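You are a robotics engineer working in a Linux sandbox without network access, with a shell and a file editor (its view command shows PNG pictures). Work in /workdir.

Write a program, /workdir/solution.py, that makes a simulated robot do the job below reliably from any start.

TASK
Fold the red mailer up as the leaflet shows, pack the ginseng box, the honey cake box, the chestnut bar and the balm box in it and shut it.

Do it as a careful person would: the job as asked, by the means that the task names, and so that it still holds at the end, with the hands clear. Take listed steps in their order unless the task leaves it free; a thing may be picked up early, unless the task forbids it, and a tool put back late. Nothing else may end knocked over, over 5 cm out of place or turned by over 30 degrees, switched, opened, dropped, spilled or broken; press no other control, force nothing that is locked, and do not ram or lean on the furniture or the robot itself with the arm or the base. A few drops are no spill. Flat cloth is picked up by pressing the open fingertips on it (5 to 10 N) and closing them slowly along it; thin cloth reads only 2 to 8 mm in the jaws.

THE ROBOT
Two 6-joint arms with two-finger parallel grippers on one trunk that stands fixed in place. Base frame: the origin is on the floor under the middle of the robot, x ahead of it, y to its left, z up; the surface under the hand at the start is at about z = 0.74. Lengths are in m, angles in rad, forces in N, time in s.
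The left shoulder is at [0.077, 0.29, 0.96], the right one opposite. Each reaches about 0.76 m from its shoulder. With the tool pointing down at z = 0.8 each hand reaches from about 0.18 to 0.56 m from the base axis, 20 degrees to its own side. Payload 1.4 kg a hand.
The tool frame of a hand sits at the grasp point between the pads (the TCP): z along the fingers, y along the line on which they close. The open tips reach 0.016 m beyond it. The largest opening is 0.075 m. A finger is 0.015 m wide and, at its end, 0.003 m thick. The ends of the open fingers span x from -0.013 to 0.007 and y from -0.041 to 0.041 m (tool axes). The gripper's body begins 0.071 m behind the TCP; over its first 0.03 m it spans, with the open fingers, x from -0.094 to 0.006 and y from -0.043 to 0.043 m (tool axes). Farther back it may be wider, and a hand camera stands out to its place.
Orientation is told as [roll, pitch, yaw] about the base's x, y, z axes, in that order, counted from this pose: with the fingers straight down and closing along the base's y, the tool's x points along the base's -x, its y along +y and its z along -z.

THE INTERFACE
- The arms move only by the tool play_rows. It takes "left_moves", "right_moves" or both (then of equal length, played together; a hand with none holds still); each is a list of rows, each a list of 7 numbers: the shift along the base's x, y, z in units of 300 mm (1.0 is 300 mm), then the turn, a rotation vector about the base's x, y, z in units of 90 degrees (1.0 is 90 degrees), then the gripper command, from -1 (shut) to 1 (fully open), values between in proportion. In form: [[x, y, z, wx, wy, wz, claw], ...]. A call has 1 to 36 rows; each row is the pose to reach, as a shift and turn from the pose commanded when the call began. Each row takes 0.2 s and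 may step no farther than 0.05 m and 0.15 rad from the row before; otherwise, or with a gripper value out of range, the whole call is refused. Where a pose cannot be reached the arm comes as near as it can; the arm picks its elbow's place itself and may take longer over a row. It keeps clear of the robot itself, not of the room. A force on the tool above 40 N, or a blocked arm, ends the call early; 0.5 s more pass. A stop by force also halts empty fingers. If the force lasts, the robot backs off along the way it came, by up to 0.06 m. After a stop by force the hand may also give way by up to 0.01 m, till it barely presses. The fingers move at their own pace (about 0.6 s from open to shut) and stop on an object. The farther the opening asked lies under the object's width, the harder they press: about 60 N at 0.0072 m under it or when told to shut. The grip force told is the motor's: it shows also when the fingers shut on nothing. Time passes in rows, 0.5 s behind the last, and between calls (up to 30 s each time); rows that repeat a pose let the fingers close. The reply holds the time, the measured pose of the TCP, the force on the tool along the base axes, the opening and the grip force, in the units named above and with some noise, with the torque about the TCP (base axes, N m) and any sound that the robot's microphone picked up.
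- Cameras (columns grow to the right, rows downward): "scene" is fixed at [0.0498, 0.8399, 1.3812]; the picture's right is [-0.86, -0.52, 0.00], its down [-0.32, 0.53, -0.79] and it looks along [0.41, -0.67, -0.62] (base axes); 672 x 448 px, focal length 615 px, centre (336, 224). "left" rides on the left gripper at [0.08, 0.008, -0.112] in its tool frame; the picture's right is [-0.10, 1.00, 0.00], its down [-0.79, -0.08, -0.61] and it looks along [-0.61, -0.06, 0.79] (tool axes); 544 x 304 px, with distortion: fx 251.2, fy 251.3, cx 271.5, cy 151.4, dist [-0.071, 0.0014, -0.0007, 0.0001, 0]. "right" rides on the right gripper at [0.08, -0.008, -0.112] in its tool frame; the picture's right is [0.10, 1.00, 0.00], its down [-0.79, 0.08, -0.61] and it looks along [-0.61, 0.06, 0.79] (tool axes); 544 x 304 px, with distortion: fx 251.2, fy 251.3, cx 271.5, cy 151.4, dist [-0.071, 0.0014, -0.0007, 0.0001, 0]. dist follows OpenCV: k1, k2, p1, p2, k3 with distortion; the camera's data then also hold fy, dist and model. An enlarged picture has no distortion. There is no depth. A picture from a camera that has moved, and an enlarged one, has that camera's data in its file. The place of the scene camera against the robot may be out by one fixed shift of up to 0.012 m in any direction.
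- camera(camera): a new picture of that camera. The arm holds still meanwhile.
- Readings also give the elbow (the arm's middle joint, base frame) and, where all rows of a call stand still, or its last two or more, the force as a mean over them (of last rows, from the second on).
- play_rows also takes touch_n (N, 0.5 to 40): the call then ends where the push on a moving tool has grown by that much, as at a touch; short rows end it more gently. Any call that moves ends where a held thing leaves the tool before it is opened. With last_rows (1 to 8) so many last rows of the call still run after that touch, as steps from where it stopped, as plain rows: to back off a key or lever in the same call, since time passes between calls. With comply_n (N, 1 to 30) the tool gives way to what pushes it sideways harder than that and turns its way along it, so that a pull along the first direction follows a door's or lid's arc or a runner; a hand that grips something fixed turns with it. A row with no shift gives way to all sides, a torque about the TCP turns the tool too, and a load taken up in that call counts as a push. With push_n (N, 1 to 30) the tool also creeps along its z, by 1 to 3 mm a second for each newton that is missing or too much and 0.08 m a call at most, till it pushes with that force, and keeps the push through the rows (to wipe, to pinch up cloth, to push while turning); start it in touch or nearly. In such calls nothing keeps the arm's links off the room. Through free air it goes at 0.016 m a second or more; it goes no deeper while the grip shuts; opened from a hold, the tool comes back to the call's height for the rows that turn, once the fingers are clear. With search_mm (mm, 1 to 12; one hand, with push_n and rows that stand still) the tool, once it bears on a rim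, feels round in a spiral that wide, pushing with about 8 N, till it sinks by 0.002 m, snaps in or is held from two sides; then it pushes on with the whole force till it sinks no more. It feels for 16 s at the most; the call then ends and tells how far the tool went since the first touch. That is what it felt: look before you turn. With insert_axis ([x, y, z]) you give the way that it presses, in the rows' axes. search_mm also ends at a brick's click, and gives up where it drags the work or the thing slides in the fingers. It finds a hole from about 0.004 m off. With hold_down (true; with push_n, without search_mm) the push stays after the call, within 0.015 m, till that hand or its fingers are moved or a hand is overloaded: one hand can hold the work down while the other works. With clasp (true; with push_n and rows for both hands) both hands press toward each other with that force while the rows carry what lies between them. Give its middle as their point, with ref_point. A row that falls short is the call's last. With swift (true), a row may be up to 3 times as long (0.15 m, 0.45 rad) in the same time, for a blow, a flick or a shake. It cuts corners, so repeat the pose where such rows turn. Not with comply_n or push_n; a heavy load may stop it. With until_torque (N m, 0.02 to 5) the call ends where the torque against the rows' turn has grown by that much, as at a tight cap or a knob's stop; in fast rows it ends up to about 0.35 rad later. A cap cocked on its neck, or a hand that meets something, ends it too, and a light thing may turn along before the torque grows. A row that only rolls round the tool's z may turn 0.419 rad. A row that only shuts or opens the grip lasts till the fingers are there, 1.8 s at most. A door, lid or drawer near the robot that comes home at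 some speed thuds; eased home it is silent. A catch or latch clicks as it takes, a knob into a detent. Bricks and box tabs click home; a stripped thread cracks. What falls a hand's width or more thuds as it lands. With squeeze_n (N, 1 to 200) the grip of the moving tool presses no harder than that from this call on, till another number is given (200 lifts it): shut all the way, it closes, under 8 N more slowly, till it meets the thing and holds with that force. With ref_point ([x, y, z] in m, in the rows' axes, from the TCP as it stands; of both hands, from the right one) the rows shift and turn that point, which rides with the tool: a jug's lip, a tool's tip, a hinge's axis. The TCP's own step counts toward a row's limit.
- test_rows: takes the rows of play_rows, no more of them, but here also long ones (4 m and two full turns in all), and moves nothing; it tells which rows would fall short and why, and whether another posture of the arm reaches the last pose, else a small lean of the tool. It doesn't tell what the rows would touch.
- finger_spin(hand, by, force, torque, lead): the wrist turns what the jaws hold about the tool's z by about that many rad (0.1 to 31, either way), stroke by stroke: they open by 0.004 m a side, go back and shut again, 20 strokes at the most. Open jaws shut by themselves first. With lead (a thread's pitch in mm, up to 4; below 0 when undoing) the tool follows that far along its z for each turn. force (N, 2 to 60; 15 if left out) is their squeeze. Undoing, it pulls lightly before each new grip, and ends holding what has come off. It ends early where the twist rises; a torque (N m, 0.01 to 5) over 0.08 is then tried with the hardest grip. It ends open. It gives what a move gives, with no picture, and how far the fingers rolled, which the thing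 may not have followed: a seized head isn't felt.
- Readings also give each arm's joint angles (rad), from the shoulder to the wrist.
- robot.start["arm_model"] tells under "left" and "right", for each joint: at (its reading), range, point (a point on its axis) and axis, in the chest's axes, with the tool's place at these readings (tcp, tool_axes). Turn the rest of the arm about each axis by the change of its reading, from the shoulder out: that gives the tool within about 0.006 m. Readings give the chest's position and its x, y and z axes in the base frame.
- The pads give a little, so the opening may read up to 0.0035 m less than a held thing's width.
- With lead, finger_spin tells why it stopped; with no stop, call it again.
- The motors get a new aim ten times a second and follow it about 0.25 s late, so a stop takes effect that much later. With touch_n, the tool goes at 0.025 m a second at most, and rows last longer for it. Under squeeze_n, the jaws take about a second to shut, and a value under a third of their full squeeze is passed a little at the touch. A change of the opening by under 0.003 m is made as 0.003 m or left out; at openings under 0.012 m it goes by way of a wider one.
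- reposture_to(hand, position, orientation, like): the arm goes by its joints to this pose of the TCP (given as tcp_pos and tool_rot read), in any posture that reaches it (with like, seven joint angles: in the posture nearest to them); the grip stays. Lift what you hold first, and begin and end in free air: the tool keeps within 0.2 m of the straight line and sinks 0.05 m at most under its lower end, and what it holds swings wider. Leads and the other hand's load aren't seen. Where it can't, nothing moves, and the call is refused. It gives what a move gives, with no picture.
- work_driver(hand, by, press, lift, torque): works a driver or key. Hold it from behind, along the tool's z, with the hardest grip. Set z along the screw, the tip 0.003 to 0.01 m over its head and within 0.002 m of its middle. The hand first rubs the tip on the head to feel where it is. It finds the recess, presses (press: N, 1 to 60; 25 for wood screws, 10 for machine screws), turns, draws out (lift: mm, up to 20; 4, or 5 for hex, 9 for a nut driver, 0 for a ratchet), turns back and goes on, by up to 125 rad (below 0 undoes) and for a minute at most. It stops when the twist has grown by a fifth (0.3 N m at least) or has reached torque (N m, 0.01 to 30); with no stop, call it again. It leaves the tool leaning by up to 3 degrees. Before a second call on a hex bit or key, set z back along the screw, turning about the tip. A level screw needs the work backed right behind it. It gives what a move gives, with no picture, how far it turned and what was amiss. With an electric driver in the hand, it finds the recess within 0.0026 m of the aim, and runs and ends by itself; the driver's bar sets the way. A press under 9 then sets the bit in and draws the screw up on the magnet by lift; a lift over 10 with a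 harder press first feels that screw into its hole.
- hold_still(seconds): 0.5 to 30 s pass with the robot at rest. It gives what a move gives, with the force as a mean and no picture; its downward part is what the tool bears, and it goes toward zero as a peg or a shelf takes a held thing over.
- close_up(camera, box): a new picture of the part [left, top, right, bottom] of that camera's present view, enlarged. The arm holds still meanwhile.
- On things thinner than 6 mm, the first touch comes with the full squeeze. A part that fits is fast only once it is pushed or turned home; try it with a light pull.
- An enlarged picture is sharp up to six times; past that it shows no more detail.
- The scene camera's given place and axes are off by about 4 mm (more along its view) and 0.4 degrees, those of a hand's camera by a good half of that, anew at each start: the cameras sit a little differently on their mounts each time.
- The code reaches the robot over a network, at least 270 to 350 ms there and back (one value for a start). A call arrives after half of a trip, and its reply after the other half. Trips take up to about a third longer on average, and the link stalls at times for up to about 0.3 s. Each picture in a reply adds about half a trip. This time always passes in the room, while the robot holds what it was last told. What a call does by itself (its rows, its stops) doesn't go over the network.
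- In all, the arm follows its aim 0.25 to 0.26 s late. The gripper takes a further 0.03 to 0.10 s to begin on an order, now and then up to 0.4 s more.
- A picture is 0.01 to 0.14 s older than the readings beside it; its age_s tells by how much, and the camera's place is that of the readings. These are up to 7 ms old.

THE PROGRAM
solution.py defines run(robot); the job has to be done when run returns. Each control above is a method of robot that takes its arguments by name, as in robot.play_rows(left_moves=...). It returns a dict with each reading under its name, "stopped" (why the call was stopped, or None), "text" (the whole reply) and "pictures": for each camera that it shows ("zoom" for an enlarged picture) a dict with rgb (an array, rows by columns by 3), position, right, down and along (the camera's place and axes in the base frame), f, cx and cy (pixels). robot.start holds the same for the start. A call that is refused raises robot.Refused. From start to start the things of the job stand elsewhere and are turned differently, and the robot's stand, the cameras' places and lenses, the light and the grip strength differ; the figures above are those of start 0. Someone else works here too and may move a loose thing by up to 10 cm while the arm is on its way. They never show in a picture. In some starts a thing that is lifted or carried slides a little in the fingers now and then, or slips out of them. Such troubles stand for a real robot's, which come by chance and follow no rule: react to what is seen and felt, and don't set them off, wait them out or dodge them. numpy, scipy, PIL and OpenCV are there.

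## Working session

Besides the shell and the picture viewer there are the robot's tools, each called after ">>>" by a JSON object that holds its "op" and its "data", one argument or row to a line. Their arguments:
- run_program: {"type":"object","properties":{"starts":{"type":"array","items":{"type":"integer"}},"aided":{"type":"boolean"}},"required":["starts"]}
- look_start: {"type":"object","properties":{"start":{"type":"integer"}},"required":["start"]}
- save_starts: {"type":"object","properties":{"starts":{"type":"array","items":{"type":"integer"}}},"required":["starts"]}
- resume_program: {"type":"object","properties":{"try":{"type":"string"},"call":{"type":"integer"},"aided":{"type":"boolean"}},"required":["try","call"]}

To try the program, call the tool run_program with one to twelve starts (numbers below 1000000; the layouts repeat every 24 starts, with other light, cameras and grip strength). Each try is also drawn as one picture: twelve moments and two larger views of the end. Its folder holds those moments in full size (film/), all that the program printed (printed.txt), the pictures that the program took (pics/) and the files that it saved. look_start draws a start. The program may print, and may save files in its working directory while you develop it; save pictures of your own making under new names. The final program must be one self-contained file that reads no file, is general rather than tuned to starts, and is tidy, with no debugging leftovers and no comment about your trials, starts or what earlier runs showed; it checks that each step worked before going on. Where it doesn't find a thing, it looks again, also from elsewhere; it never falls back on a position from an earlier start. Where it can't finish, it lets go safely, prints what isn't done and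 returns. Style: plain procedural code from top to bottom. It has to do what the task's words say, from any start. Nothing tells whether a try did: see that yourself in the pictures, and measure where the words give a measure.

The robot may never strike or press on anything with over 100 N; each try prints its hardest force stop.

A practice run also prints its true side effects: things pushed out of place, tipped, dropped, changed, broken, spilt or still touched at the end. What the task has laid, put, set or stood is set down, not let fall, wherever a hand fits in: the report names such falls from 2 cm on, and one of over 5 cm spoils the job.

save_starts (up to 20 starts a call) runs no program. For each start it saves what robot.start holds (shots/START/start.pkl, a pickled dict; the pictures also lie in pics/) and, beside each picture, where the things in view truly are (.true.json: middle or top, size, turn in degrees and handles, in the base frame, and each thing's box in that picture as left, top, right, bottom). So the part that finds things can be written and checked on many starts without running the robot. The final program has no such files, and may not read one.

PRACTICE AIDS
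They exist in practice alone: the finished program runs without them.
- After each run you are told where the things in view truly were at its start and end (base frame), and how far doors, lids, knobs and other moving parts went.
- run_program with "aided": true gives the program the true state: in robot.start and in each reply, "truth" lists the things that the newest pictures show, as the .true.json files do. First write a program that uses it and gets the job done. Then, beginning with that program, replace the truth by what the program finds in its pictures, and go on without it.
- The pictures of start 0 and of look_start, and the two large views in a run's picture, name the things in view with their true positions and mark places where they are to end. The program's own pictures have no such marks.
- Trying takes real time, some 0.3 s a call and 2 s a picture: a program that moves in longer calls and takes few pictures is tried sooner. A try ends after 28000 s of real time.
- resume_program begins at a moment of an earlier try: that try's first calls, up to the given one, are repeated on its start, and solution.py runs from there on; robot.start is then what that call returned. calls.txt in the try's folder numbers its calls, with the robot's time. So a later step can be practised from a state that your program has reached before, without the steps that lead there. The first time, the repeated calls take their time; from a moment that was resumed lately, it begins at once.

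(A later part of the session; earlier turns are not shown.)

```bash
cd /workdir; sed -n 885,1330p solution.py
```

```text
        if score < 0.2:
            search_for(name)


# ---------------------------------------------------------------- handling the items

def hand_for(name):
    return 'left' if S.items[name][1] > S.origin[1] else 'right'


def apart(one, other, period=360):
    """The difference between two angles, the short way round."""
    return (one - other + period / 2) % period - period / 2


def distance(one, other):
    """How far apart two places are."""
    return np.hypot(one[0] - other[0], one[1] - other[1])


def search_for(name):
    """Looks over the whole table for an item."""
    views = high_pictures(HIGH_LOOKS[1:] + ((0.42, 0.3, -50),))
    score, place = spot_item(name, table_map(views))
    if score < 0.2:
        raise Failed(f'the {name} was not found')
    S.items[name] = place


def sight(name):
    """Finds an item's exact place from close by, from one side after another."""
    eyes, fits = [], []
    for attempt in range(7):
        if attempt == 3:
            search_for(name)
        hand, (x, y, yaw), stances = hand_for(name), S.items[name], []
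        for twist in range(0, 360, 30):
            for lean in (-12, 0, 14, 28):
                for tilt in (-15, 0, 15):
                    axes = over((x, y, yaw + twist), 0, lean, tilt)[1]
                    position = (x, y, TABLE + 0.018) - axes @ (-0.035, 0, 0.135)
                    eye = position + axes @ (0.08, 0, -0.112)
                    merit = (min(slack(hand, position, axes), 18) * 5 + min([0.13] + [np.linalg.norm(eye - seen) for seen in eyes]) * 500
                             - abs(apart(twist, 0, 180)) / 3 - abs(apart(yaw + twist, 180 + 20 * SIDE[hand])) / 10 - abs(lean) / 2 - abs(tilt))
                    stances.append((merit, position, axes, eye))
        _, position, axes, eye = max(stances, key=lambda stance: stance[0])
        go(hand, (position, axes, 75), rest=1)
        view = picture(hand)
        score, rough = spot_item(name, table_map([view]))
        moved = score > 0.2 and distance(rough, S.items[name]) > 0.035
        step, place = fit_item(name, view, rough if score > 0.45 else S.items[name])
        agreed = ((score > 0.55 and distance(place, rough) < 0.01 and abs(apart(place[2], rough[2], 180)) < 12)
                  or any(distance(place, other) < 0.004 and abs(apart(place[2], other[2], 180)) < 3 for other in fits))
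        if score > 0.12 and step > (0.13 if agreed else 0.24) and distance(place, S.items[name]) < 0.035:
            S.items[name] = place
            return
        if score > 0.12 and step > 0.12:
            fits.append(place)
        S.items[name], eyes = (rough, []) if moved else (S.items[name], eyes + [eye])
    raise Failed(f'the {name} was not seen clearly')


def footprint(name, place):
    """Points all over the underside of an item at a place."""
    length, width, _ = np.divide(SIZES[name], 2000)
    points = np.stack(np.meshgrid(np.linspace(-length, length, 7), np.linspace(-width, width, 3), [TABLE]), -1).reshape(-1, 3)
    return points @ yawed(place[2]).T + (*place[:2], 0)


def packing_grip(hand, place):
    """From which of its ends an item is best taken for packing, and the slack of that grip."""
    grips = [place + (0, 0, flip) for flip in (0, 180)]
    slacks = [min(slack(hand, *over(grip, z, 28)) for z in (0, 70)) for grip in grips]
    best = np.argmax([min(free, 15) - abs(apart(grip[2], 180)) / 90 for grip, free in zip(grips, slacks)])
    return grips[best], slacks[best]


def take(name, place, lean, tilt=0, spare=22):
    """Grips an item by its long sides, low down; False, with the hand lifted and open again, if that failed."""
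    hand, width = hand_for(name), SIZES[name][1]
    twisted = abs(apart(place[2], S.items[name][2], 180)) > 5
    gap = min(75, width + spare + 12 * twisted)
    arrived = go(hand, over(place, 70, lean, tilt, gap), over(place, 34, lean, tilt), rest=1)
    if arrived and touch_down(hand, depth=-8) < 12 + gap / 2 * abs(sin(tilt)):
        go(hand, by((0, 0, 2 if tilt else 4), hand))
        jaws(hand, 0, squeeze_n=15, rest=3)
        if -6 < S.gap[hand] - width < 4 + 16 * twisted:
            return True
    release(hand, gap)
    return False


def release(hand, gap, height=70):
    go(hand, (S.pos[hand], S.rot[hand], gap), rest=2, squeeze_n=200)
    go(hand, by((0, 0, 25), hand), step=12)
    go(hand, by((0, 0, height - 25), hand))


def parking_plan(name, free):
    """Chooses a grip, and a place with room around it from which the item is easily packed."""
    hand, start = hand_for(name), S.items[name]
    free = free.copy()
    for other in S.items.keys() - {name}:
        for point in footprint(other, S.items[other]):
            free = np.minimum(free, np.linalg.norm(GROUND - point, axis=-1) * 1000 - 22).astype(np.float32)
    grips = [(start + (0, 0, flip + twist), lean, tilt, abs(twist) / 2 + abs(tilt) / 2 + abs(lean - 14) / 14)
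             for flip in (0, 180) for twist in (0, -25, 25, -40, 40) for lean in (-14, 0, 14, 28, 38, 46) for tilt in (0, -12, 12)]
    grips.sort(key=lambda grip: grip[3] - 2 * min(10, *(slack(hand, *over(grip[0], z, *grip[1:3])) for z in (0, 70))))
    in_reach = (SIDE[hand] * (GROUND[..., 1] - S.origin[1]) < 0) & (np.hypot(GROUND[..., 0] - 0.06, np.abs(GROUND[..., 1]) - 0.3) < 0.53)
    cells, goals = GROUND[::3, ::3][(in_reach & (free > 12))[::3, ::3]], []
    for turned in range(-75, 76, 15):
        spaces = sample(free, as_cells(footprint(name, (0, 0, start[2] + turned)) + cells[:, None])).min(1)
        costs = np.linalg.norm(cells[:, :2] - start[:2], axis=1) * 100 + abs(turned) / 15 - spaces.clip(None, 14) * 3
        goals += [(cost, (*cell[:2], turned)) for cost, cell in zip(costs, cells)]
    for place, lean, tilt, _ in grips[:4]:
        for _, (x, y, turned) in sorted(goals)[:900]:
            goal = np.array([x, y, place[2] + turned])
            if (packing_grip(hand, np.array([x, y, start[2] + turned]))[1] > 16
                    and min(slack(hand, *over(stop, 15, lean, tilt)) for stop in (goal, (goal + place) / 2)) > 6):
                return place, goal, lean, tilt
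    raise Failed(f'there is no room for the {name}')


def set_aside(name, free):
    """Moves an item till it lies where there is room (free, in mm for each cell of the table) and the hand can take it."""
    for attempt in range(5):
        sight(name)
        hand, start = hand_for(name), S.items[name]
        if sample(free, as_cells(footprint(name, start))).min() > 2 and packing_grip(hand, start)[1] > 5:
            return
        place, goal, lean, tilt = parking_plan(name, free)
        if take(name, place, lean, tilt, spare=22 - 10 * (attempt % 2)):
            level = tip(hand)[2]
            if go(hand, *[over(stop, level + up, lean, tilt) for stop, up in ((place, 24), (goal, 24), (goal, 6))], step=30, carrying=True):
                touch_down(hand, 2.5, depth=level - 12)
            S.items[name] = np.array([*(S.pos[hand] + TIP * S.rot[hand][:, 2])[:2], start[2] + goal[2] - place[2]])
            release(hand, S.gap[hand] + 20 if S.gap[hand] > 20 else 75)
    raise Failed(f'the {name} could not be moved aside')


# ---------------------------------------------------------------- making room and laying the blank straight

CENTRE = np.array([0, 0.055, 0])      # the middle of the flat blank's area


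def clear_place(place, margin, nearest=0, folds=None):
    """The place closest to a given one, and no nearer to the robot than a limit, where the mailer keeps off the furniture."""
    rim = np.vstack([RIMS[name][::3] @ axes.T + shift for name, (axes, shift) in panel_poses(folds or {}).items()])
    rim = rim @ yawed(place[2]).T / 1000 + (*place[:2], TABLE)
    shifts = np.array([(x, y, 0) for x in np.arange(0, -0.12, -0.005) for y in np.arange(0, -0.2, -0.005) if x == 0 or place[0] + x >= nearest])
    return place + shifts[(np.minimum(room(rim + shifts[:, None]).min(1), margin) * 10 - np.linalg.norm(shifts, axis=1)).argmax()]


def way_to(goal):
    """The places through which the flat blank is slid."""
    ends = [np.array([*(yawed(yaw) @ CENTRE + (x, y, 0))[:2], yaw]) for x, y, yaw in (frame(), goal)]
    ends[0][2] = goal[2] + apart(ends[0][2], goal[2])
    count = int(max(distance(*ends) / 0.03, abs(ends[1][2] - ends[0][2]) / 8)) + 2
    return [clear_place(stop - yawed(stop[2]) @ CENTRE, 0.015) for stop in np.linspace(*ends, count)[1:]]


def choose_places():
    """Where the mailer is to be for each part of the job, so that it stays on the table and within the arms' range."""
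    near = S.table[0]
    prising, walls = max(0.42, near + 0.155) if near < 0.3 else max(0.4, near + 0.088), max(0.378, near + 0.07)
    S.places = {'prising': clear_place(np.array([prising, -0.02, -102]), 0.022, prising - 0.022 * (near < 0.24)),
                'walls': clear_place(np.array([walls, -0.02, -100]), 0.012, walls, {'back': 25}), 'ears': (max(0.366, near + 0.05), -0.01, -86),
                'sides': (max(0.376, near + 0.085), -0.01, -88), 'lid': (max(0.372, near + 0.078), 0.01, -94)}


def free_space(areas):
    """For each cell of the table, its distance (mm) from the table's edges and from polygons around the mailer's places."""
    free = on_table(GROUND, 0.008) & (room(GROUND) > 0.035)
    for place, polygons in areas:
        free &= ~covered(GROUND, 0, place, polygons)
    return cv2.distanceTransform(free.astype(np.uint8), cv2.DIST_L2, 5) * CELL * 1000


def make_room():
    """Moves aside the items that lie in the way of the blank or of the hands that fold it."""
    flat = [*outlines({}).values(), rectangle(120, 340)]
    areas = [(place, flat) for place in (frame(), *way_to(S.places['prising']), S.places['walls'])]
    areas += [(S.places['walls'], [rectangle(255, 235) + (127, 117)])]
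    areas += [(S.places[part], [rectangle(580, 100) - (0, 40), rectangle(500, 270)]) for part in ('ears', 'sides')]
    free = free_space(areas)
    for name in sorted(SIZES, key=lambda name: -abs(S.items[name][1])):
        if sample(free, as_cells(footprint(name, S.items[name]))).min() < 22:
            set_aside(name, free)


def slide_blank(way):
    """Slides the flat blank through some places, under the fingertips of both hands."""
    spots = np.array([(u, v, 0) for u in range(-220, 221, 20) for v in range(-100, 281, 20)])
    spots = spots[covered(world(spots[:, None] + np.c_[rectangle(36, 36), np.zeros(4)])).all(1)]
    tracks = np.array([spots @ yawed(yaw).T / 1000 + (x, y, 0) for x, y, yaw in (frame(), *way)])

    def above(hand, point, z):
        return over((*point[:2], 180 + 25 * SIDE[hand]), z, 10, 0, 0)

    checks = (0, 90), (0, 0), (len(way) // 2, 0), (-1, 0), (-1, 50)
    slacks = [np.min([[slack(hand, *above(hand, point, z)) for point in tracks[i]] for i, z in checks], 0) for hand in HANDS]
    spacing = (tracks[:, :, None, 1] - tracks[:, None, :, 1]).min(0) * 1000
    inland = (tracks[..., 0].min(0) - S.table[0]) * 1000
    merit = np.minimum(np.minimum(slacks[0], inland)[:, None], np.minimum(np.minimum(slacks[1], inland), spacing - 195)).clip(None, 25)
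    merit += np.linalg.norm(spots[:, None] - spots, axis=-1) / 20
    chosen = dict(zip(HANDS, np.unravel_index(merit.argmax(), merit.shape)))
    travel(**{hand: [above(hand, tracks[0, i], z) for z in (90, 16)] for hand, i in chosen.items()})
    level = {hand: touch_down(hand) - 2 for hand in HANDS}
    press = dict(step=8, push_n=7, insert_axis=[0, 0, -1])
    move(**{hand: [above(hand, point, level[hand]) for point in tracks[[0, 0, *range(len(tracks))], i]] for hand, i in chosen.items()}, **press)
    move(**{hand: [by(lag(hand) * (1, 1, 0), hand)] for hand in HANDS}, **press)
    lift_off(*HANDS, height=60)
    for hand in HANDS:
        aim_here(hand)
    set_frame(*way[-1])


def lay_straight():
    """Brings the flat blank to the place where its folding begins."""
    goal = S.places['prising']
    for leeway in (1, 1, 1, 1, 1.5, 1.5, 2, 2):
        match(high_pictures(HIGH_LOOKS[:1]) + [picture('scene')], ())
        if max(distance(frame(), goal) / 0.016, abs(apart(frame()[2], goal[2])) / 4, (goal[0] - frame()[0]) / 0.008) < leeway:
            return
        slide_blank([place for place in way_to(goal) if abs(apart(place[2], frame()[2])) < 50])
    raise Failed('the blank could not be laid straight')


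# ---------------------------------------------------------------- folding

def press_on(hand, spot, axes, newtons=20, approach=50):
    travel(**{hand: [at((*spot, approach), axes, 0), at((*spot, 16), axes)]})
    touch_down(hand)
    push(hand, (0, 0, -newtons))


def has_card(hand):
    return 1.5 < S.gap[hand] < 5


def front_edge(angle, along, axes, level, gap=0, ahead=0):
    """The aim with which the left hand bears, with some newtons along the card, on the front edge of the blank as it rises about its back crease."""
    across, radius = 1.4 * min(angle / 12, 1), 196 - ahead
    force = (0, along * cos(angle) + across * sin(angle), across * cos(angle) - along * sin(angle))
    return strained('left', at((-50, 63.5 - radius * cos(angle), level + radius * sin(angle)), axes, gap, -1), force)


def loosen_front(newtons, back):
    """Draws the held blank against the left fingertips, which lift its front edge by friction, so that it stays off the table."""
    level = touch_down('left', 2.5)
    go('left', by((0, 0, -7), 'left'))
    push('right', (0, 0, -9))
    go('right', by((0, -42, 0), 'right'), step=5, rest=1)
    push('right', (0, -4, -23))
    S.origin = world((0, tip('left')[1] + 132.5, 0))

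    def edge(angle, along, level=level, ahead=0):
        return front_edge(angle, along, leaning('left', 0, back - angle / 2, 90), level, 0, ahead)

    go('left', edge(0, newtons, level - 7), step=12)
    go('left', *[edge(angle, newtons) for angle in (2, 4, *range(7, 27, 3))], step=6, rest=10)
    go('left', edge(16, 7), edge(10, 7), edge(4, 5), edge(4, 0, ahead=-15), step=12)


def prise_up_front(newtons, back):
    """Holds the blank down, scoops its front edge up so that it bends at the back crease, and pinches that edge."""
    slope = first_in_reach('left', (24, 22, 20, 18), lambda slope: [at((-50, -143, 0), leaning('left', 0, slope, 90), 75, -1)])
    hook, hold, scoop = leaning('left', 0, back, 90), leaning('right', 32, -5, -72), leaning('left', 0, slope, 90)
    travel(left=[at((-50, -150, 70), hook, 0), at((-50, -143, 16), hook)], right=[at((30, 115, 70), hold, 0), at((30, 115, 16), hold)])
    touch_down('right')
    if world((-50, -138, 0))[0] > S.table[0]:
        loosen_front(newtons, back)
        go('left', at((-50, -146, 40), scoop, 45, -1), at((-50, -140, 14), scoop, 75, -1))
        level = touch_down('left', 2.5, finger=-1)
        go('left', front_edge(0, 5, scoop, level + 1, 75), step=12, rest=1)
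    else:
        push('right', (0, -4, -23))
        go('left', at((-50, -146, 40), scoop, 45, -1), *[at((-50, v, z), scoop, 75, -1) for v, z in ((-146, 14), (-146, -9), (-126, -9))], step=20)
        level = 0

    def edge(angle, along, ahead, gap=75):
        return front_edge(angle, along, leaning('left', max(0, angle - 50) / 2, min(24, slope + angle / 3), 90), level, gap, ahead)

    go('left', *[edge(angle, 5, 0) for angle in (1, 2, 4, 7, 10)], step=6)
    go('left', *[edge(angle, 3, 4 + angle / 5) for angle in (20, 30, 40, 50, 60, 70, 78, 85)], step=12)
    wait(10)
    go('left', *[edge(angle, 0, 22) for angle in (72, 60, 48)], step=20)
    go('left', edge(48, 0, 22, 35), edge(48, 0, 22, 0), step=8, rest=3)
    lift_off('right', height=60)
    return has_card('left')


def raise_front():
    """Stands the pinched front wall up and folds it on, so that it springs back upright."""
    u, upright, holding, (x, y, yaw) = -50, leaning('left', 6, 0, 90), leaning('right', 32, 0, 10), S.places['walls']
    travel(right=[at((215, 110, 135), holding)])
    set_frame(x, S.origin[1], yaw)
    go('left', at((u, -55, 95), leaning('left', 3, 12, 90)), at((u, -66.5, 60), upright), step=15)
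    set_frame(x, y, yaw)
    go('left', at((u, -66.5, 58), upright), step=15)
    grip = touch_down('left', 4, depth=10)
    S.origin = world((tip('left') - (u, -66.5, 0)) * (1, 1, 0))
    travel(right=[at((140, 50, 90), holding)])
    press_on('right', (77, 18), holding)

    def arc(angle, gap, radius=47):
        point = (u, -66.5 - radius * cos(angle) - 1.5 * sin(angle), 1.5 + radius * sin(angle) - 1.5 * cos(angle))
        return at(point, upright, gap, -1)

    go('left', strained('left', arc(90, 12, grip), (0, 3, 0)), rest=1)
    follow('left', [arc(92, 30), *[arc(angle, 55) for angle in (98, 106, 114, 122, 129, 135, 135)]], step=12)
    push('left', (0, 3, -13), rounds=3)
    wait(20)
    lift_off('left', height=12)
    go('left', at((u, -70, 52), upright, 55, -1), at((u, -66.5, 52), upright), at((u, -66.5, 100), upright), step=20)
    aside = leaning('left', 20, 0, -55)
    travel(left=[at((-165, -20, 100), aside, 0)])
    S.folds.update(front=82, back=35, lid=0)
    look('front', 'back')
    press_on('left', (-163, -20), aside, approach=100)
    lift_off('right', height=60)


def raise_back(most):
    """Turns the lid over like a page, so that the back wall springs back upright."""
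    back = first_in_reach('right', (0, 3, 6, 9), lambda back: [at((u, v, 40), leaning('right', 56, back, 0)) for u, v in ((200, 192), (78, 204))])

    def page(angle, radius, u=78, out=50, behind=8):
        point = (u, 66.5 + radius * cos(angle) + behind * sin(angle), radius * sin(angle) - behind * cos(angle))
        return at(point, leaning('right', out, back * ramp(angle, 85, 40), 0), 0)

    travel(right=[at((200, 90, 110), page(0, 0, out=56)[1], 0), page(15, 130, 200, 56)])
    go('right', page(13, 130, out=56), step=25)
    go('right', page(25, 148, out=56), page(40, 160, out=56), page(55, 160, out=56), page(70, 150, out=54), page(85, 135),
       page(100, 125), page(116, 115), page(128, 105), step=20)
    follow('right', [page(most - 5, 88), page(most - 2, 72), page(most, 62), page(most, 62)], step=20)
    push('right', (0, -3, -11), rounds=3)
    wait(20)
    lift_off('right', height=12)
    go('right', *[page(angle, 100, 85) for angle in (125, 110, 95, 78)], page(72, 115, 190), at((200, 0, 160), page(0, 0)[1]), step=25)
    S.folds.update(back=82)
    look('front', 'back')


def raise_walls():
    for newtons, back in ((8, -1), (9, -2), (9.5, 1), (7, 0), (10, 0), (8, -3), (9, 1), (7, -2), (9.5, -1)):
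        if prise_up_front(newtons, back):
            break
        go('left', by((0, -40, 20), 'left', 40))
        lay_straight()
    else:
        raise Failed('the front edge of the blank could not be lifted')
    raise_front()
    if S.folds['front'] < 60:
        raise Failed('the front wall does not stay up')
    for most, enough in ((137, 81.5), (141, 80), (141, 74)):
        raise_back(most)
        if S.folds['back'] > enough:
            lift_off('left', height=100)
            return
    raise Failed('the back wall does not stay up')


def front_grip(hand, z, gap=None):
    return at((SIDE[hand] * 62, -68, z), leaning(hand, 21, 0, 90), gap)


def pinch_front(hand, place=None):
    """Takes the front wall between the fingers, and slides the mailer by it to a place if one is given."""
    for _ in range(3):
        travel(**{hand: [front_grip(hand, 115, 50)]})
        if go(hand, front_grip(hand, 42), step=25) and jaws(hand, 0, rest=1, squeeze_n=200) and has_card(hand):
            break
        let_go_front(hand)
        look('front', 'back')
    else:
        raise Failed('the front wall could not be gripped')
    if place is not None and np.abs((frame() - place) / (0.005, 0.005, 2)).max() > 1:
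        set_frame(*place)
        go(hand, front_grip(hand, 44), step=15, swing=0.08, rest=1)


def hold_front(hand, place=None):
    pinch_front(hand, place)
    touch_down(hand, 4, depth=20)
    push(hand, (0, 0, -14))


def let_go_front(hand):
    go(hand, (S.pos[hand], S.rot[hand], None), (None, None, 30), rest=1)
    go(hand, by((0, 0, 75), hand))


def tuck_ears(hand):
    """Sweeps both ears on one side round with a fingertip, so far that they spring back square to their walls."""
    side, holder = SIDE[hand], OTHER[hand]
    # For each angle of the back (1) and the front (-1) ear, how the hand leans so that only the fingertip touches it.
    leans = {1: {-30: (58, 20, 35), 0: (62, -2, 20), 30: (63, -4, 20), 55: (59, 18, 20), 80: (58, 30, 24), 95: (47, 28, 68),
                 110: (39, 26, 98), 160: (40, 32, 92)},
             -1: {-40: (18, 4, -70), 0: (18, 12, -70), 35: (22, 8, -70), 70: (25, 3, -70), 130: (25, -4, -70), 160: (25, -12, -70)}}

    def sweep(end, angle, radius=46, z=21, behind=7):
        point = (side * (105 + radius * cos(angle) + behind * sin(angle)), end * (67.5 - radius * sin(angle) + behind * cos(angle)), z)
        lean = [np.interp(angle, list(leans[end]), values) for values in zip(*leans[end].values())]
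        return at(point, leaning(hand, *lean), 0)

    travel(**{hand: [at((side * 205, 0, 110), sweep(1, 35)[1], 0)]})
    press_on(holder, (-side * 55, -5), leaning(holder, 23, 12, 90), approach=110)
    look('front', 'back')
    low = sweep(1, -30)[1]
    go(hand, at((side * 210, 60, 70), low), at((side * 195, 106, 30), low), at((side * 152, 107, 22), low), step=30)
    for end in (1, -1):
        go(hand, *[sweep(end, angle) for angle in (0, 15, 30, 43, 55, 68, 80, 95, 110, 122)], step=10)
        follow(hand, [sweep(end, angle) for angle in (140, 155, 158)], step=10)
        wait(8)
        go(hand, *[sweep(end, angle) for angle in (135, 110, 95, 80, 62)], step=20)
        if end == 1:
            go(hand, sweep(1, 55, z=80), sweep(-1, 30, z=95), sweep(-1, -40, z=85), sweep(-1, -40), step=30)
    go(hand, by((0, 0, 80), hand))
    lift_off(holder, height=110)
    S.folds.update({hand + ' front ear': 90, hand + ' back ear': 88, 'front': 77})
    look('front', 'back', hand + ' front ear', hand + ' back ear')


def fold_ears():
    pinch_front('left', S.places['ears'])
    let_go_front('left')
    for hand in HANDS:
        for _ in range(2):
            tuck_ears(hand)
            if min(S.folds[hand + ' front ear'], S.folds[hand + ' back ear']) > 55:
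                break
        else:
            raise Failed(f'the {hand} ears do not stay in')


def raised(hand, angle, radius=110, behind=6):
    """The waypoint from which a fingertip props a side panel at an angle."""
    point = (SIDE[hand] * (108.3 + radius * cos(angle) + behind * sin(angle)), min(-15, angle - 45), radius * sin(angle) - behind * cos(angle))
    return at(point, leaning(hand, 50 - angle / 4, 10 + angle / 6, 0), 0)


def crease_side(hand):
    """Tilts the mailer by its front wall, slips a fingertip under one side panel and bends the panel, so that it stays off the table."""
    side, holder, scoop = SIDE[hand], OTHER[hand], leaning(hand, 50, 10, 0)
    for height in (98, 108):
```

```bash
cd /workdir; sed -n 1330,1701p solution.py
```

```text
    for height in (98, 108):
        travel(**{hand: [at((side * 262, -45, 110), scoop, 0)]})
        pinch_front(holder, S.places['sides'])
        go(holder, front_grip(holder, height), step=15)
        go(hand, at((side * 262, -45, 16), scoop), at((side * 222, -45, 11), scoop), step=25)
        go(holder, front_grip(holder, 48), step=15)
        touch_down(holder, 4, depth=20)
        push(holder, (0, 0, -14))
        go(hand, *[raised(hand, angle) for angle in (15, 30, 45, 60, 75, 88)], step=15)
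        go(hand, raised(hand, 60), raised(hand, 30, 120), raised(hand, 25, 160), raised(hand, 50, 170), step=30)
        let_go_front(holder)
        S.folds.update({hand + ' outer': 38, hand + ' top': 2, hand + ' inner': 2, 'front': 83})
        look('back', hand + ' outer')
        if S.folds[hand + ' outer'] > 25:
            return
    raise Failed(f'the {hand} side wall could not be lifted')


def lid_at(z):
    """The v of the upright lid at a height."""
    return 67 + 63 / tan(S.folds['back']) + (z - 64) / tan(S.folds['back'] + S.folds['lid'])


def right_back_wall(hand):
    """Nudges the lid forward by its wing, till the back ears stand on the base."""
    side, axes = SIDE[hand], leaning(hand, 50, 20, 0)
    for forward, enough in ((69, 81), (65, 80), (60, 76)):
        behind = max(lid_at(130) + 28, 115)
        go(hand, *[at((side * u, v, 130), axes, 0) for u, v in ((205, 40), (185, behind), (138, behind))])
        go(hand, at((side * 138, forward, 130), axes), step=12, rest=8)
        go(hand, at((side * 138, 105, 130), axes), step=10)
        go(hand, at((side * 190, 105, 130), axes), at((side * 225, 20, 130), axes))
        look('back')
        if S.folds['back'] > enough:
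            return
    raise Failed('the back wall does not stand upright')


def clear_wing(hand):
    """Bends a wing of the lid a little backward, out of the way of the side panel."""
    side, axes = SIDE[hand], leaning(hand, 50, 25, 0)
    go(hand, at((side * 205, 15, 135), axes, 0), at((side * 138, 20, 135), axes))
    go(hand, at((side * 138, 95, 135), axes), step=12, rest=8)
    go(hand, at((side * 138, 30, 135), axes), at((side * 225, 15, 135), axes), step=30)


def stand_side(hand):
    """Props a side panel upright, past the wing of the lid."""
    for _ in range(3):
        go(hand, raised(hand, 22, 160), raised(hand, 22))
        go(hand, *[raised(hand, angle) for angle in (45, 60, 72, 80)], step=20, rest=1)
        if abs(lag(hand)[0]) < 9:
            return go(hand, raised(hand, 88))
        go(hand, raised(hand, 60), raised(hand, 30, 120), raised(hand, 25, 160), raised(hand, 50, 170), step=30)
        clear_wing(hand)
    raise Failed(f'the {hand} side panel does not get past the lid')


def roll_side(hand):
    """Rolls the inner half of a propped side panel over the ears, and squeezes it against the outer half."""
    side = SIDE[hand]

    def rolled(angle, out, gap=75, radius=46, behind=6):
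        point = (side * (108.3 - radius * sin(angle) + behind * cos(angle)), min(22, angle / 2 - 12), 64.5 + radius * cos(angle) + behind * sin(angle))
        return at(point, leaning(hand, out, min(50, 25 + angle * 0.4), 0), gap, side)

    def astride(inner, gap, z):
        return at((side * (inner + gap / 2), 22, z), leaning(hand, 0, 50, 0), gap)

    go(hand, rolled(3, 24, 0), *[rolled(3, 22, gap) for gap in (15, 30, 45, 60, 75)], step=12)
    go(hand, *[rolled(angle, 22 - angle / 4) for angle in (12, 30, 50, 68, 82)], step=12)
    go(hand, astride(62, 75, 60), astride(64, 75, 46), step=6, rest=1)
    go(hand, astride(66, 60, 44), astride(68, 46, 40), astride(74, 39, 32), astride(80, 33, 24), step=4, rest=1)
    for z in (21, 19, 19, 22, 17):
        go(hand, astride(90, 21, z), astride(97, 14, z), rest=1)
        go(hand, astride(105, 0, z), rest=6, squeeze_n=200)
        if S.gap[hand] < 11:
            return
    raise Failed(f'the {hand} inner wall does not go round')


def press_tabs(hand, clicks):
    """Bears on a rolled wall with the palm while the jaws move its tabs to and fro over their slots, till more clicks are heard."""
    jaws(hand, 13, rest=2)
    go(hand, by((0, 0, -22), hand), step=3, touch_n=6)
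    touching = S.pos[hand], S.rot[hand], None
    for squeeze, down in zip((20, 35, 12, 60, 25, 15) * 3, (13, 7, 13, 6, 13, 18, 18, 18, 18, 7, 14, 18, 20, 20, 20, 8, 20, 20)):
        go(hand, strained(hand, touching, (0, 0, -down), PALM), step=10, rest=1)
        if S.clicks > clicks:
            break
        for newtons in (squeeze, 9, 5):
            jaws(hand, 0, rest=3, squeeze_n=newtons)
        jaws(hand, 12.5, rest=2, squeeze_n=200)
    go(hand, strained(hand, touching, (0, 0, -16), PALM), step=10, rest=1)
    lift_off(hand, height=8)
    jaws(hand, 34, rest=1)
    go(hand, by((0, -5, 75), hand), step=25)


def fold_sides():
    for hand in reversed(HANDS):
        crease_side(hand)
    for hand, make_way in zip(HANDS, (right_back_wall, clear_wing)):
        travel(**{hand: [at((SIDE[hand] * 225, 0, 135), leaning(hand, 50, 12, 0), 0)]})
        hold_front(OTHER[hand])
        make_way(hand)
        stand_side(hand)
        clicks = S.clicks
        roll_side(hand)
        press_tabs(hand, clicks)
        let_go_front(OTHER[hand])
        S.folds.update({hand + ' outer': 90, hand + ' top': 90, hand + ' inner': 90, 'front': 88, 'back': 88})
        look('back', hand + ' outer')
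        if S.clicks == clicks or S.folds[hand + ' outer'] < 78:
            raise Failed(f'the {hand} side wall did not lock')


# ---------------------------------------------------------------- packing

# The items lie side by side across the base: u where each is lowered, u where it is left, and the tilt that clears the side wall.
SLOTS = {'honey cake box': (-14, -14, 0), 'ginseng box': (-69, -64, 13), 'balm box': (52, 32, 0), 'chestnut bar': (75, 67, -14)}


def stand_by(hand):
    """The waypoint beside the mailer from which a hand watches it."""
    return at((SIDE[hand] * 235, -20, 170), leaning(hand, 25, 0, 90), 75)


def is_inside(name, hand):
    """Looks down into the mailer for an item."""
    travel(**{hand: [at((SIDE[hand] * 60, -20, 140), leaning(hand, 0, 0, 90), 75)]})
    shares = table_map([picture(hand)], 0.021)
    inside = (np.abs(local(GROUND)[..., :2]) < (98, 62)).all(-1)
    area = shares[name][inside].sum() * (CELL * 1000) ** 2 / np.prod(SIZES[name][:2])
    return area > 0.1


def put_in(name, hand, place, highest):
    """Sets a gripped item down in its slot, well clear of the tuck flap's way, or takes it back if it comes to rest too high."""
    lowered, final, tilt = SLOTS[name]

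    def inside(u, z, v=5, tilt=tilt):
        return at((u, v, z), turn(S.axes @ (0, np.radians(tilt), 0)) @ leaning(hand, 0, 28, 0))

    def carry(*path, step=35):
        return go(hand, *path, step=step, carrying=True) and S.gap[hand] > 25

    way = over(place, 30, 28), inside(SIDE[hand] * 205, 34, -30, 0), inside(SIDE[hand] * 175, 95, -32, 0), inside(lowered, 95, -25)
    if carry(*way, inside(lowered, 85)) and carry(inside(lowered, 40), step=20):
        level = touch_down(hand, depth=2)
        if level < highest:
            go(hand, inside(lowered, level + 2), inside(final, level + 1, 12, tilt * 0.7), step=3, rest=1)
            jaws(hand, S.gap[hand] + 5, rest=2, squeeze_n=200)
            go(hand, inside(final, level + 22, 12, tilt * 0.7), step=8)
            go(hand, inside(final, 110, -10, tilt * 0.7))
            return
    if S.gap[hand] > 25 and carry(by((0, 0, max(0, 95 - tip(hand)[2])), hand), *way[2::-1]):
        touch_down(hand, 2.5, depth=-4)
    S.items[name] = np.array([*world(tip(hand))[:2], place[2]])
    release(hand, S.gap[hand] + 8, max(40, 110 - tip(hand)[2]))


def pack(name):
    for attempt in range(4):
        look('lid', 'left wing', 'right wing')
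        set_aside(name, free_space([(frame(), [rectangle(330, 220)])]))
        hand = hand_for(name)
        place = packing_grip(hand, S.items[name])[0]
        if take(name, place, 28, spare=22 - 10 * (attempt % 2)):
            put_in(name, hand, place, 24 + 5 * attempt)
        packed = (np.abs(tip(hand)[:2]) < (130, 90)).all() and is_inside(name, hand)
        travel(**{hand: [stand_by(hand)]})
        if packed:
            del S.items[name]
            return
    raise Failed(f'the {name} could not be packed')


def pack_all():
    travel(**{hand: [by((0, -20, 45), hand), stand_by(hand)] for hand in HANDS})
    for name in SLOTS:
        pack(name)


# ---------------------------------------------------------------- shutting

def fold_wing(hand, most):
    """Sweeps a wing of the upright lid round, so far that it springs back square; False if the fingertip stuck at its crease."""
    side, hinge = SIDE[hand], lid_at(123)
    leans = {-25: (60, 13, 12), 0: (65, 15, 14), 45: (62, 18, 14), 90: (53, 23, 4), 125: (27, 55, 2), 165: (24, 58, 0)}

    def sweep(angle, newtons=0):
        radius, lid_gives = np.interp(angle, (0, 90, 160), (46, 40, 42)), 2.8 * newtons * max(0, cos(angle))
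        point = (side * (97.5 + radius * cos(angle) + 7 * sin(angle)), hinge - radius * sin(angle) - lid_gives, 123)
        lean = [np.interp(angle, list(leans), values) for values in zip(*leans.values())]
        return strained(hand, at(point, leaning(hand, *lean), 0), (-side * newtons * sin(angle), -newtons * cos(angle), 0))

    axes, behind = sweep(-25)[1], hinge + 34 - min(0, S.folds[hand + ' wing'])
    go(hand, *[at((side * u, v, 132), axes, 0) for u, v in ((205, 20), (185, behind), (140, behind))])
    go(hand, sweep(-15), *[sweep(angle, 3.2) for angle in (0, 15, 30, 45)], step=10)
    go(hand, *[sweep(angle, 3.2) for angle in (60, 75, 90)], step=10)
    go(hand, *[sweep(angle, 3.2) for angle in (105, 122)], step=10)
    follow(hand, [sweep(angle) for angle in (140, most - 3, most)], 20, step=10)
    wait(8)
    bent = abs(lag(hand)[0]) < 18
    go(hand, *[sweep(angle) for angle in (135, 110, 95, 80, 65, 50)], step=20)
    go(hand, *[at((side * u, -25, 140), sweep(65)[1]) for u in (150, 185)])
    S.folds[hand + ' wing'] = 90 if bent else 68
    look('lid')
    return bent


def bend_flap(hand):
    """Pinches the tuck flap and turns it about its crease."""
    crease = lid_at(194)

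    def grip(angle, gap=None, radius=24):
        axes = turn(S.axes[:, 0] * np.radians(angle)) @ leaning(hand, 55, 0, 90)
        return at((SIDE[hand] * 58, crease - radius * sin(angle), 194 + radius * cos(angle)), axes, gap)

    go(hand, at((SIDE[hand] * 170, 0, 215), grip(0)[1], 50), at((SIDE[hand] * 125, crease, 232), grip(0)[1]))
    go(hand, grip(0), step=25)
    jaws(hand, 0, rest=2, squeeze_n=25)
    go(hand, *[grip(angle) for angle in (13, 26, 39, 52, 65, 78)], swing=0.08, rest=1)
    wait(8)
    go(hand, grip(60), grip(45), swing=0.1)
    jaws(hand, 40, rest=1, squeeze_n=200)
    go(hand, grip(45, radius=90))
    S.folds['flap'] = 45
    look('lid', 'flap')


def on_panel(name, u, v, lid, flap, off=0):
    """A point on (or off) the outside of the lid or the flap, and the way into the card there."""
    axes, shift = panel_poses({'back': S.folds['back'], 'lid': lid + 90 - S.folds['back'], 'flap': flap})[name]
    return axes @ (u, v, -off) + shift + (0, -1.5, 0), axes[:, 2]


def shut_lid():
    """Brings the lid down with open jaws astride its front crease, which keep the flap bent till it is behind the front wall.

    Gives the height to which the fingertips got on the lid.
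    """
    u, prop, corner = 28, leaning('right', 54, -11, 0), np.array([0, 0, 2.5])
    stop = np.array([u + 10, 74, 42])

    def lean(back, out=24):
        return turn(S.axes[:, 0] * np.radians(back)) @ leaning('left', out, 0, 90)

    def astride(lid, flap, spare=0, off=0):
        axes = lean(*[np.interp(lid + flap, (45, 120, 140, 180), values) for values in ((22, 6, 6, 27), (36, 25, 24, 24))])
        point, (crease, inward) = on_panel('flap', u, 295, lid, flap, off)[0], on_panel('lid', u, 259, lid, flap)
        gap = min(75, (crease - point) @ inward / (axes[:, 1] @ S.axes @ inward) + spare)
        return at(point + corner + (0, max(0, tip('right')[1] - stop[1]), 0), axes, gap, -1)

    def steer(*stages):
        """False if the wings bear on the side walls, so that the lid pushes the hand back."""
        for stage in stages:
            for _ in range(3):
                position, axes, gap = astride(*stage)
                tilted = turn(rotvec(S.aim['left'][1] @ S.rot['left'].T)) @ axes
                beyond = S.axes @ np.clip(lag('left') * (0, 1, 1), -40, 40) / 1000
                go('left', (position + TIP * (axes[:, 2] - tilted[:, 2]) + beyond, tilted, gap), step=8)
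                if lag('left')[1] < -18:
                    return False
                if np.linalg.norm((local(astride(*stage)[0]) - local(S.pos['left']))[1:]) < 4:
                    break
        return True

    def press_home():
        """Presses the lid down with the upper finger; gives the height that the fingertips come to."""
        spot = 129.5 + np.linalg.norm((tip('left', 1) - on_panel('lid', u, 129.5, 0, 0)[0])[1:])

        def on_lid(lid, newtons, back=8, gap=75, holding=0):
            point, inward = on_panel('lid', u, spot, lid, 90)
            return strained('left', at(point + corner + (0, holding, 0), lean(back), gap, 1), inward * newtons)

        go('left', on_lid(77, 3, 12, S.gap['left'] + 3, max(0, lag('left')[1] / 2)), step=4, rest=1)
        move(left=[on_lid(80, 3)], right=[(S.pos['right'] + S.axes @ (0, 0.003, 0), S.rot['right'], None)], step=6, rest=1)
        go('left', *[on_lid(lid, 4) for lid in (83, 86, 90)], step=4, rest=1)
        if tip('left', 1)[2] < 82:
            for newtons in (8, 14):
                push('left', (0, 0, -newtons), rounds=3)
            wait(15)
        return tip('left')[2]

    lid, flap = S.folds['lid'] + S.folds['back'] - 90, S.folds['flap']
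    travel(left=[astride(lid, flap, 99, 60), astride(lid, flap, 99, 14)],
           right=[at((190, 30, 90), prop, 0), at((150, 90, 60), prop), at(stop + (0, 14, 0), prop)])
    move(left=[astride(lid, flap, 99)], right=[at(stop, prop)], step=8)
    stages = (10, 54, 99), (21, 66, 99), (31, 78, 20), (38, 90, 8), (43, 102, 2), (48, 112), (55, 116), (62, 116), (67, 114), (71, 111)
    entered = steer(*[stage for stage in stages if stage[0] + stage[1] > lid + flap])
    S.origin = world((0, max(0, tip('right')[1] - stop[1]), 0))
    level = press_home() if entered else np.inf
    S.folds.update({'lid': 90, 'flap': 90} if level < 78 else {'lid': 25, 'flap': 55})
    go('left', (S.pos['left'], S.rot['left'], 75))
    lift_off('left', height=max(40, 200 - tip('left')[2]))
    go('right', by((0, 14, 0), 'right'), at((150, 90, 60), prop), at((190, 30, 120), prop))
    travel(left=[by((-100, -20, 0), 'left'), stand_by('left')], right=[stand_by('right')])
    look('lid', 'flap')
    return level


def fold_wings(most=153):
    for hand in reversed(HANDS):
        travel(**{hand: [at((SIDE[hand] * 205, 20, 132), leaning(hand, 60, 13, 12), 0)]})
        hold_front(OTHER[hand], S.places['lid'])
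        look('lid', hand + ' wing')
        if not any(fold_wing(hand, most) for _ in range(4)):
            raise Failed(f'the {hand} wing of the lid could not be bent')
        if hand == 'left' and S.folds.get('flap', 0) < 30:
            bend_flap(hand)
        let_go_front(OTHER[hand])


def shut():
    for most in (157, 160, 163):
        travel(right=[at((210, -20, 150), leaning('right', 30, 0, 0), 0)])
        look('lid', 'flap')
        level = shut_lid()
        if S.folds['lid'] > 72:
            if level > 66:
                raise Failed('the lid does not go right down')
            return
        if S.folds['lid'] > 28:
            break
        if level > 78:
            fold_wings(most)
    raise Failed('the lid does not stay shut')


# ---------------------------------------------------------------- the job

def get_ready():
    survey()
    choose_places()
    make_room()
    lay_straight()
    calibrate(low_pictures(LOW_LOOKS[1:4]), (0.004, 0.004, 1))


def withdraw():
    """Opens the hands and takes them up and out to the sides."""
    S.pressing = {}
    move(**{hand: [(S.pos[hand], S.rot[hand], max(S.gap[hand], 20) + 8 if S.gap[hand] < 65 else 75)] for hand in HANDS}, rest=2, squeeze_n=200)
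    move(**{hand: [(S.pos[hand] * (1, 1, 0) + max(S.pos[hand][2], 0.92) * UP, None, None)] for hand in HANDS}, step=20)
    move(**{hand: [(np.array([0.3, -0.36 * SIDE[hand], 0.98]), DOWN, 75)] for hand in HANDS})


def start(robot):
    S.robot = robot
    note(robot.start)
    for hand in HANDS:
        S.sent[hand], S.aim[hand] = S.read[hand], (S.pos[hand], S.rot[hand], S.gap[hand])


STEPS = (('laying the blank straight', get_ready), ('raising the front and back walls', raise_walls), ('folding the ears in', fold_ears),
         ('folding and locking the side walls', fold_sides), ('packing the items', pack_all),
         ('folding the wings and the tuck flap', fold_wings), ('shutting the lid', shut))


def run(robot):
    start(robot)
    for number, (_, step) in enumerate(STEPS):
        try:
            step()
        except (Failed, robot.Refused) as trouble:
            print(f'Stopped: {trouble}. Not done:', ', '.join(name for name, _ in STEPS[number:]))
            break
    else:
        print('The mailer is folded, packed and shut.')
    withdraw()
```

```bash
cd /workdir; cat > tmp/inbox.py <<'E'
import sys,glob,os,re
from PIL import Image, ImageDraw
run=sys.argv[1]
ds=sorted(glob.glob(f'runs/{run}_start*'))
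W,H=544,304
M=Image.new('RGB',(W*3,H*((len(ds)+2)//3)))
for k,d in enumerate(ds):
    ps=sorted((int(os.path.basename(p).split('_')[0]),os.path.basename(p).split('_')[1][:-4],p) for p in glob.glob(d+'/pics/*.png'))
    sc={n for n,c,_ in ps if c=='scene'}
    nums={n for n,_,_ in ps}
    lone=[(n,c,p) for n,c,p in ps if c!='scene' and n-1 not in nums and n+1 not in nums]
    n,c,p=lone[-1]
    im=Image.open(p).convert('RGB'); ImageDraw.Draw(im).text((4,4),f'{os.path.basename(d)} {n} {c} lone={len(lone)}',fill='yellow')
    M.paste(im,(W*(k%3),H*(k//3)))
M.save(f'tmp/inbox_{run}.png')
E
python3 tmp/inbox.py 062
```

```text
(no output)
```

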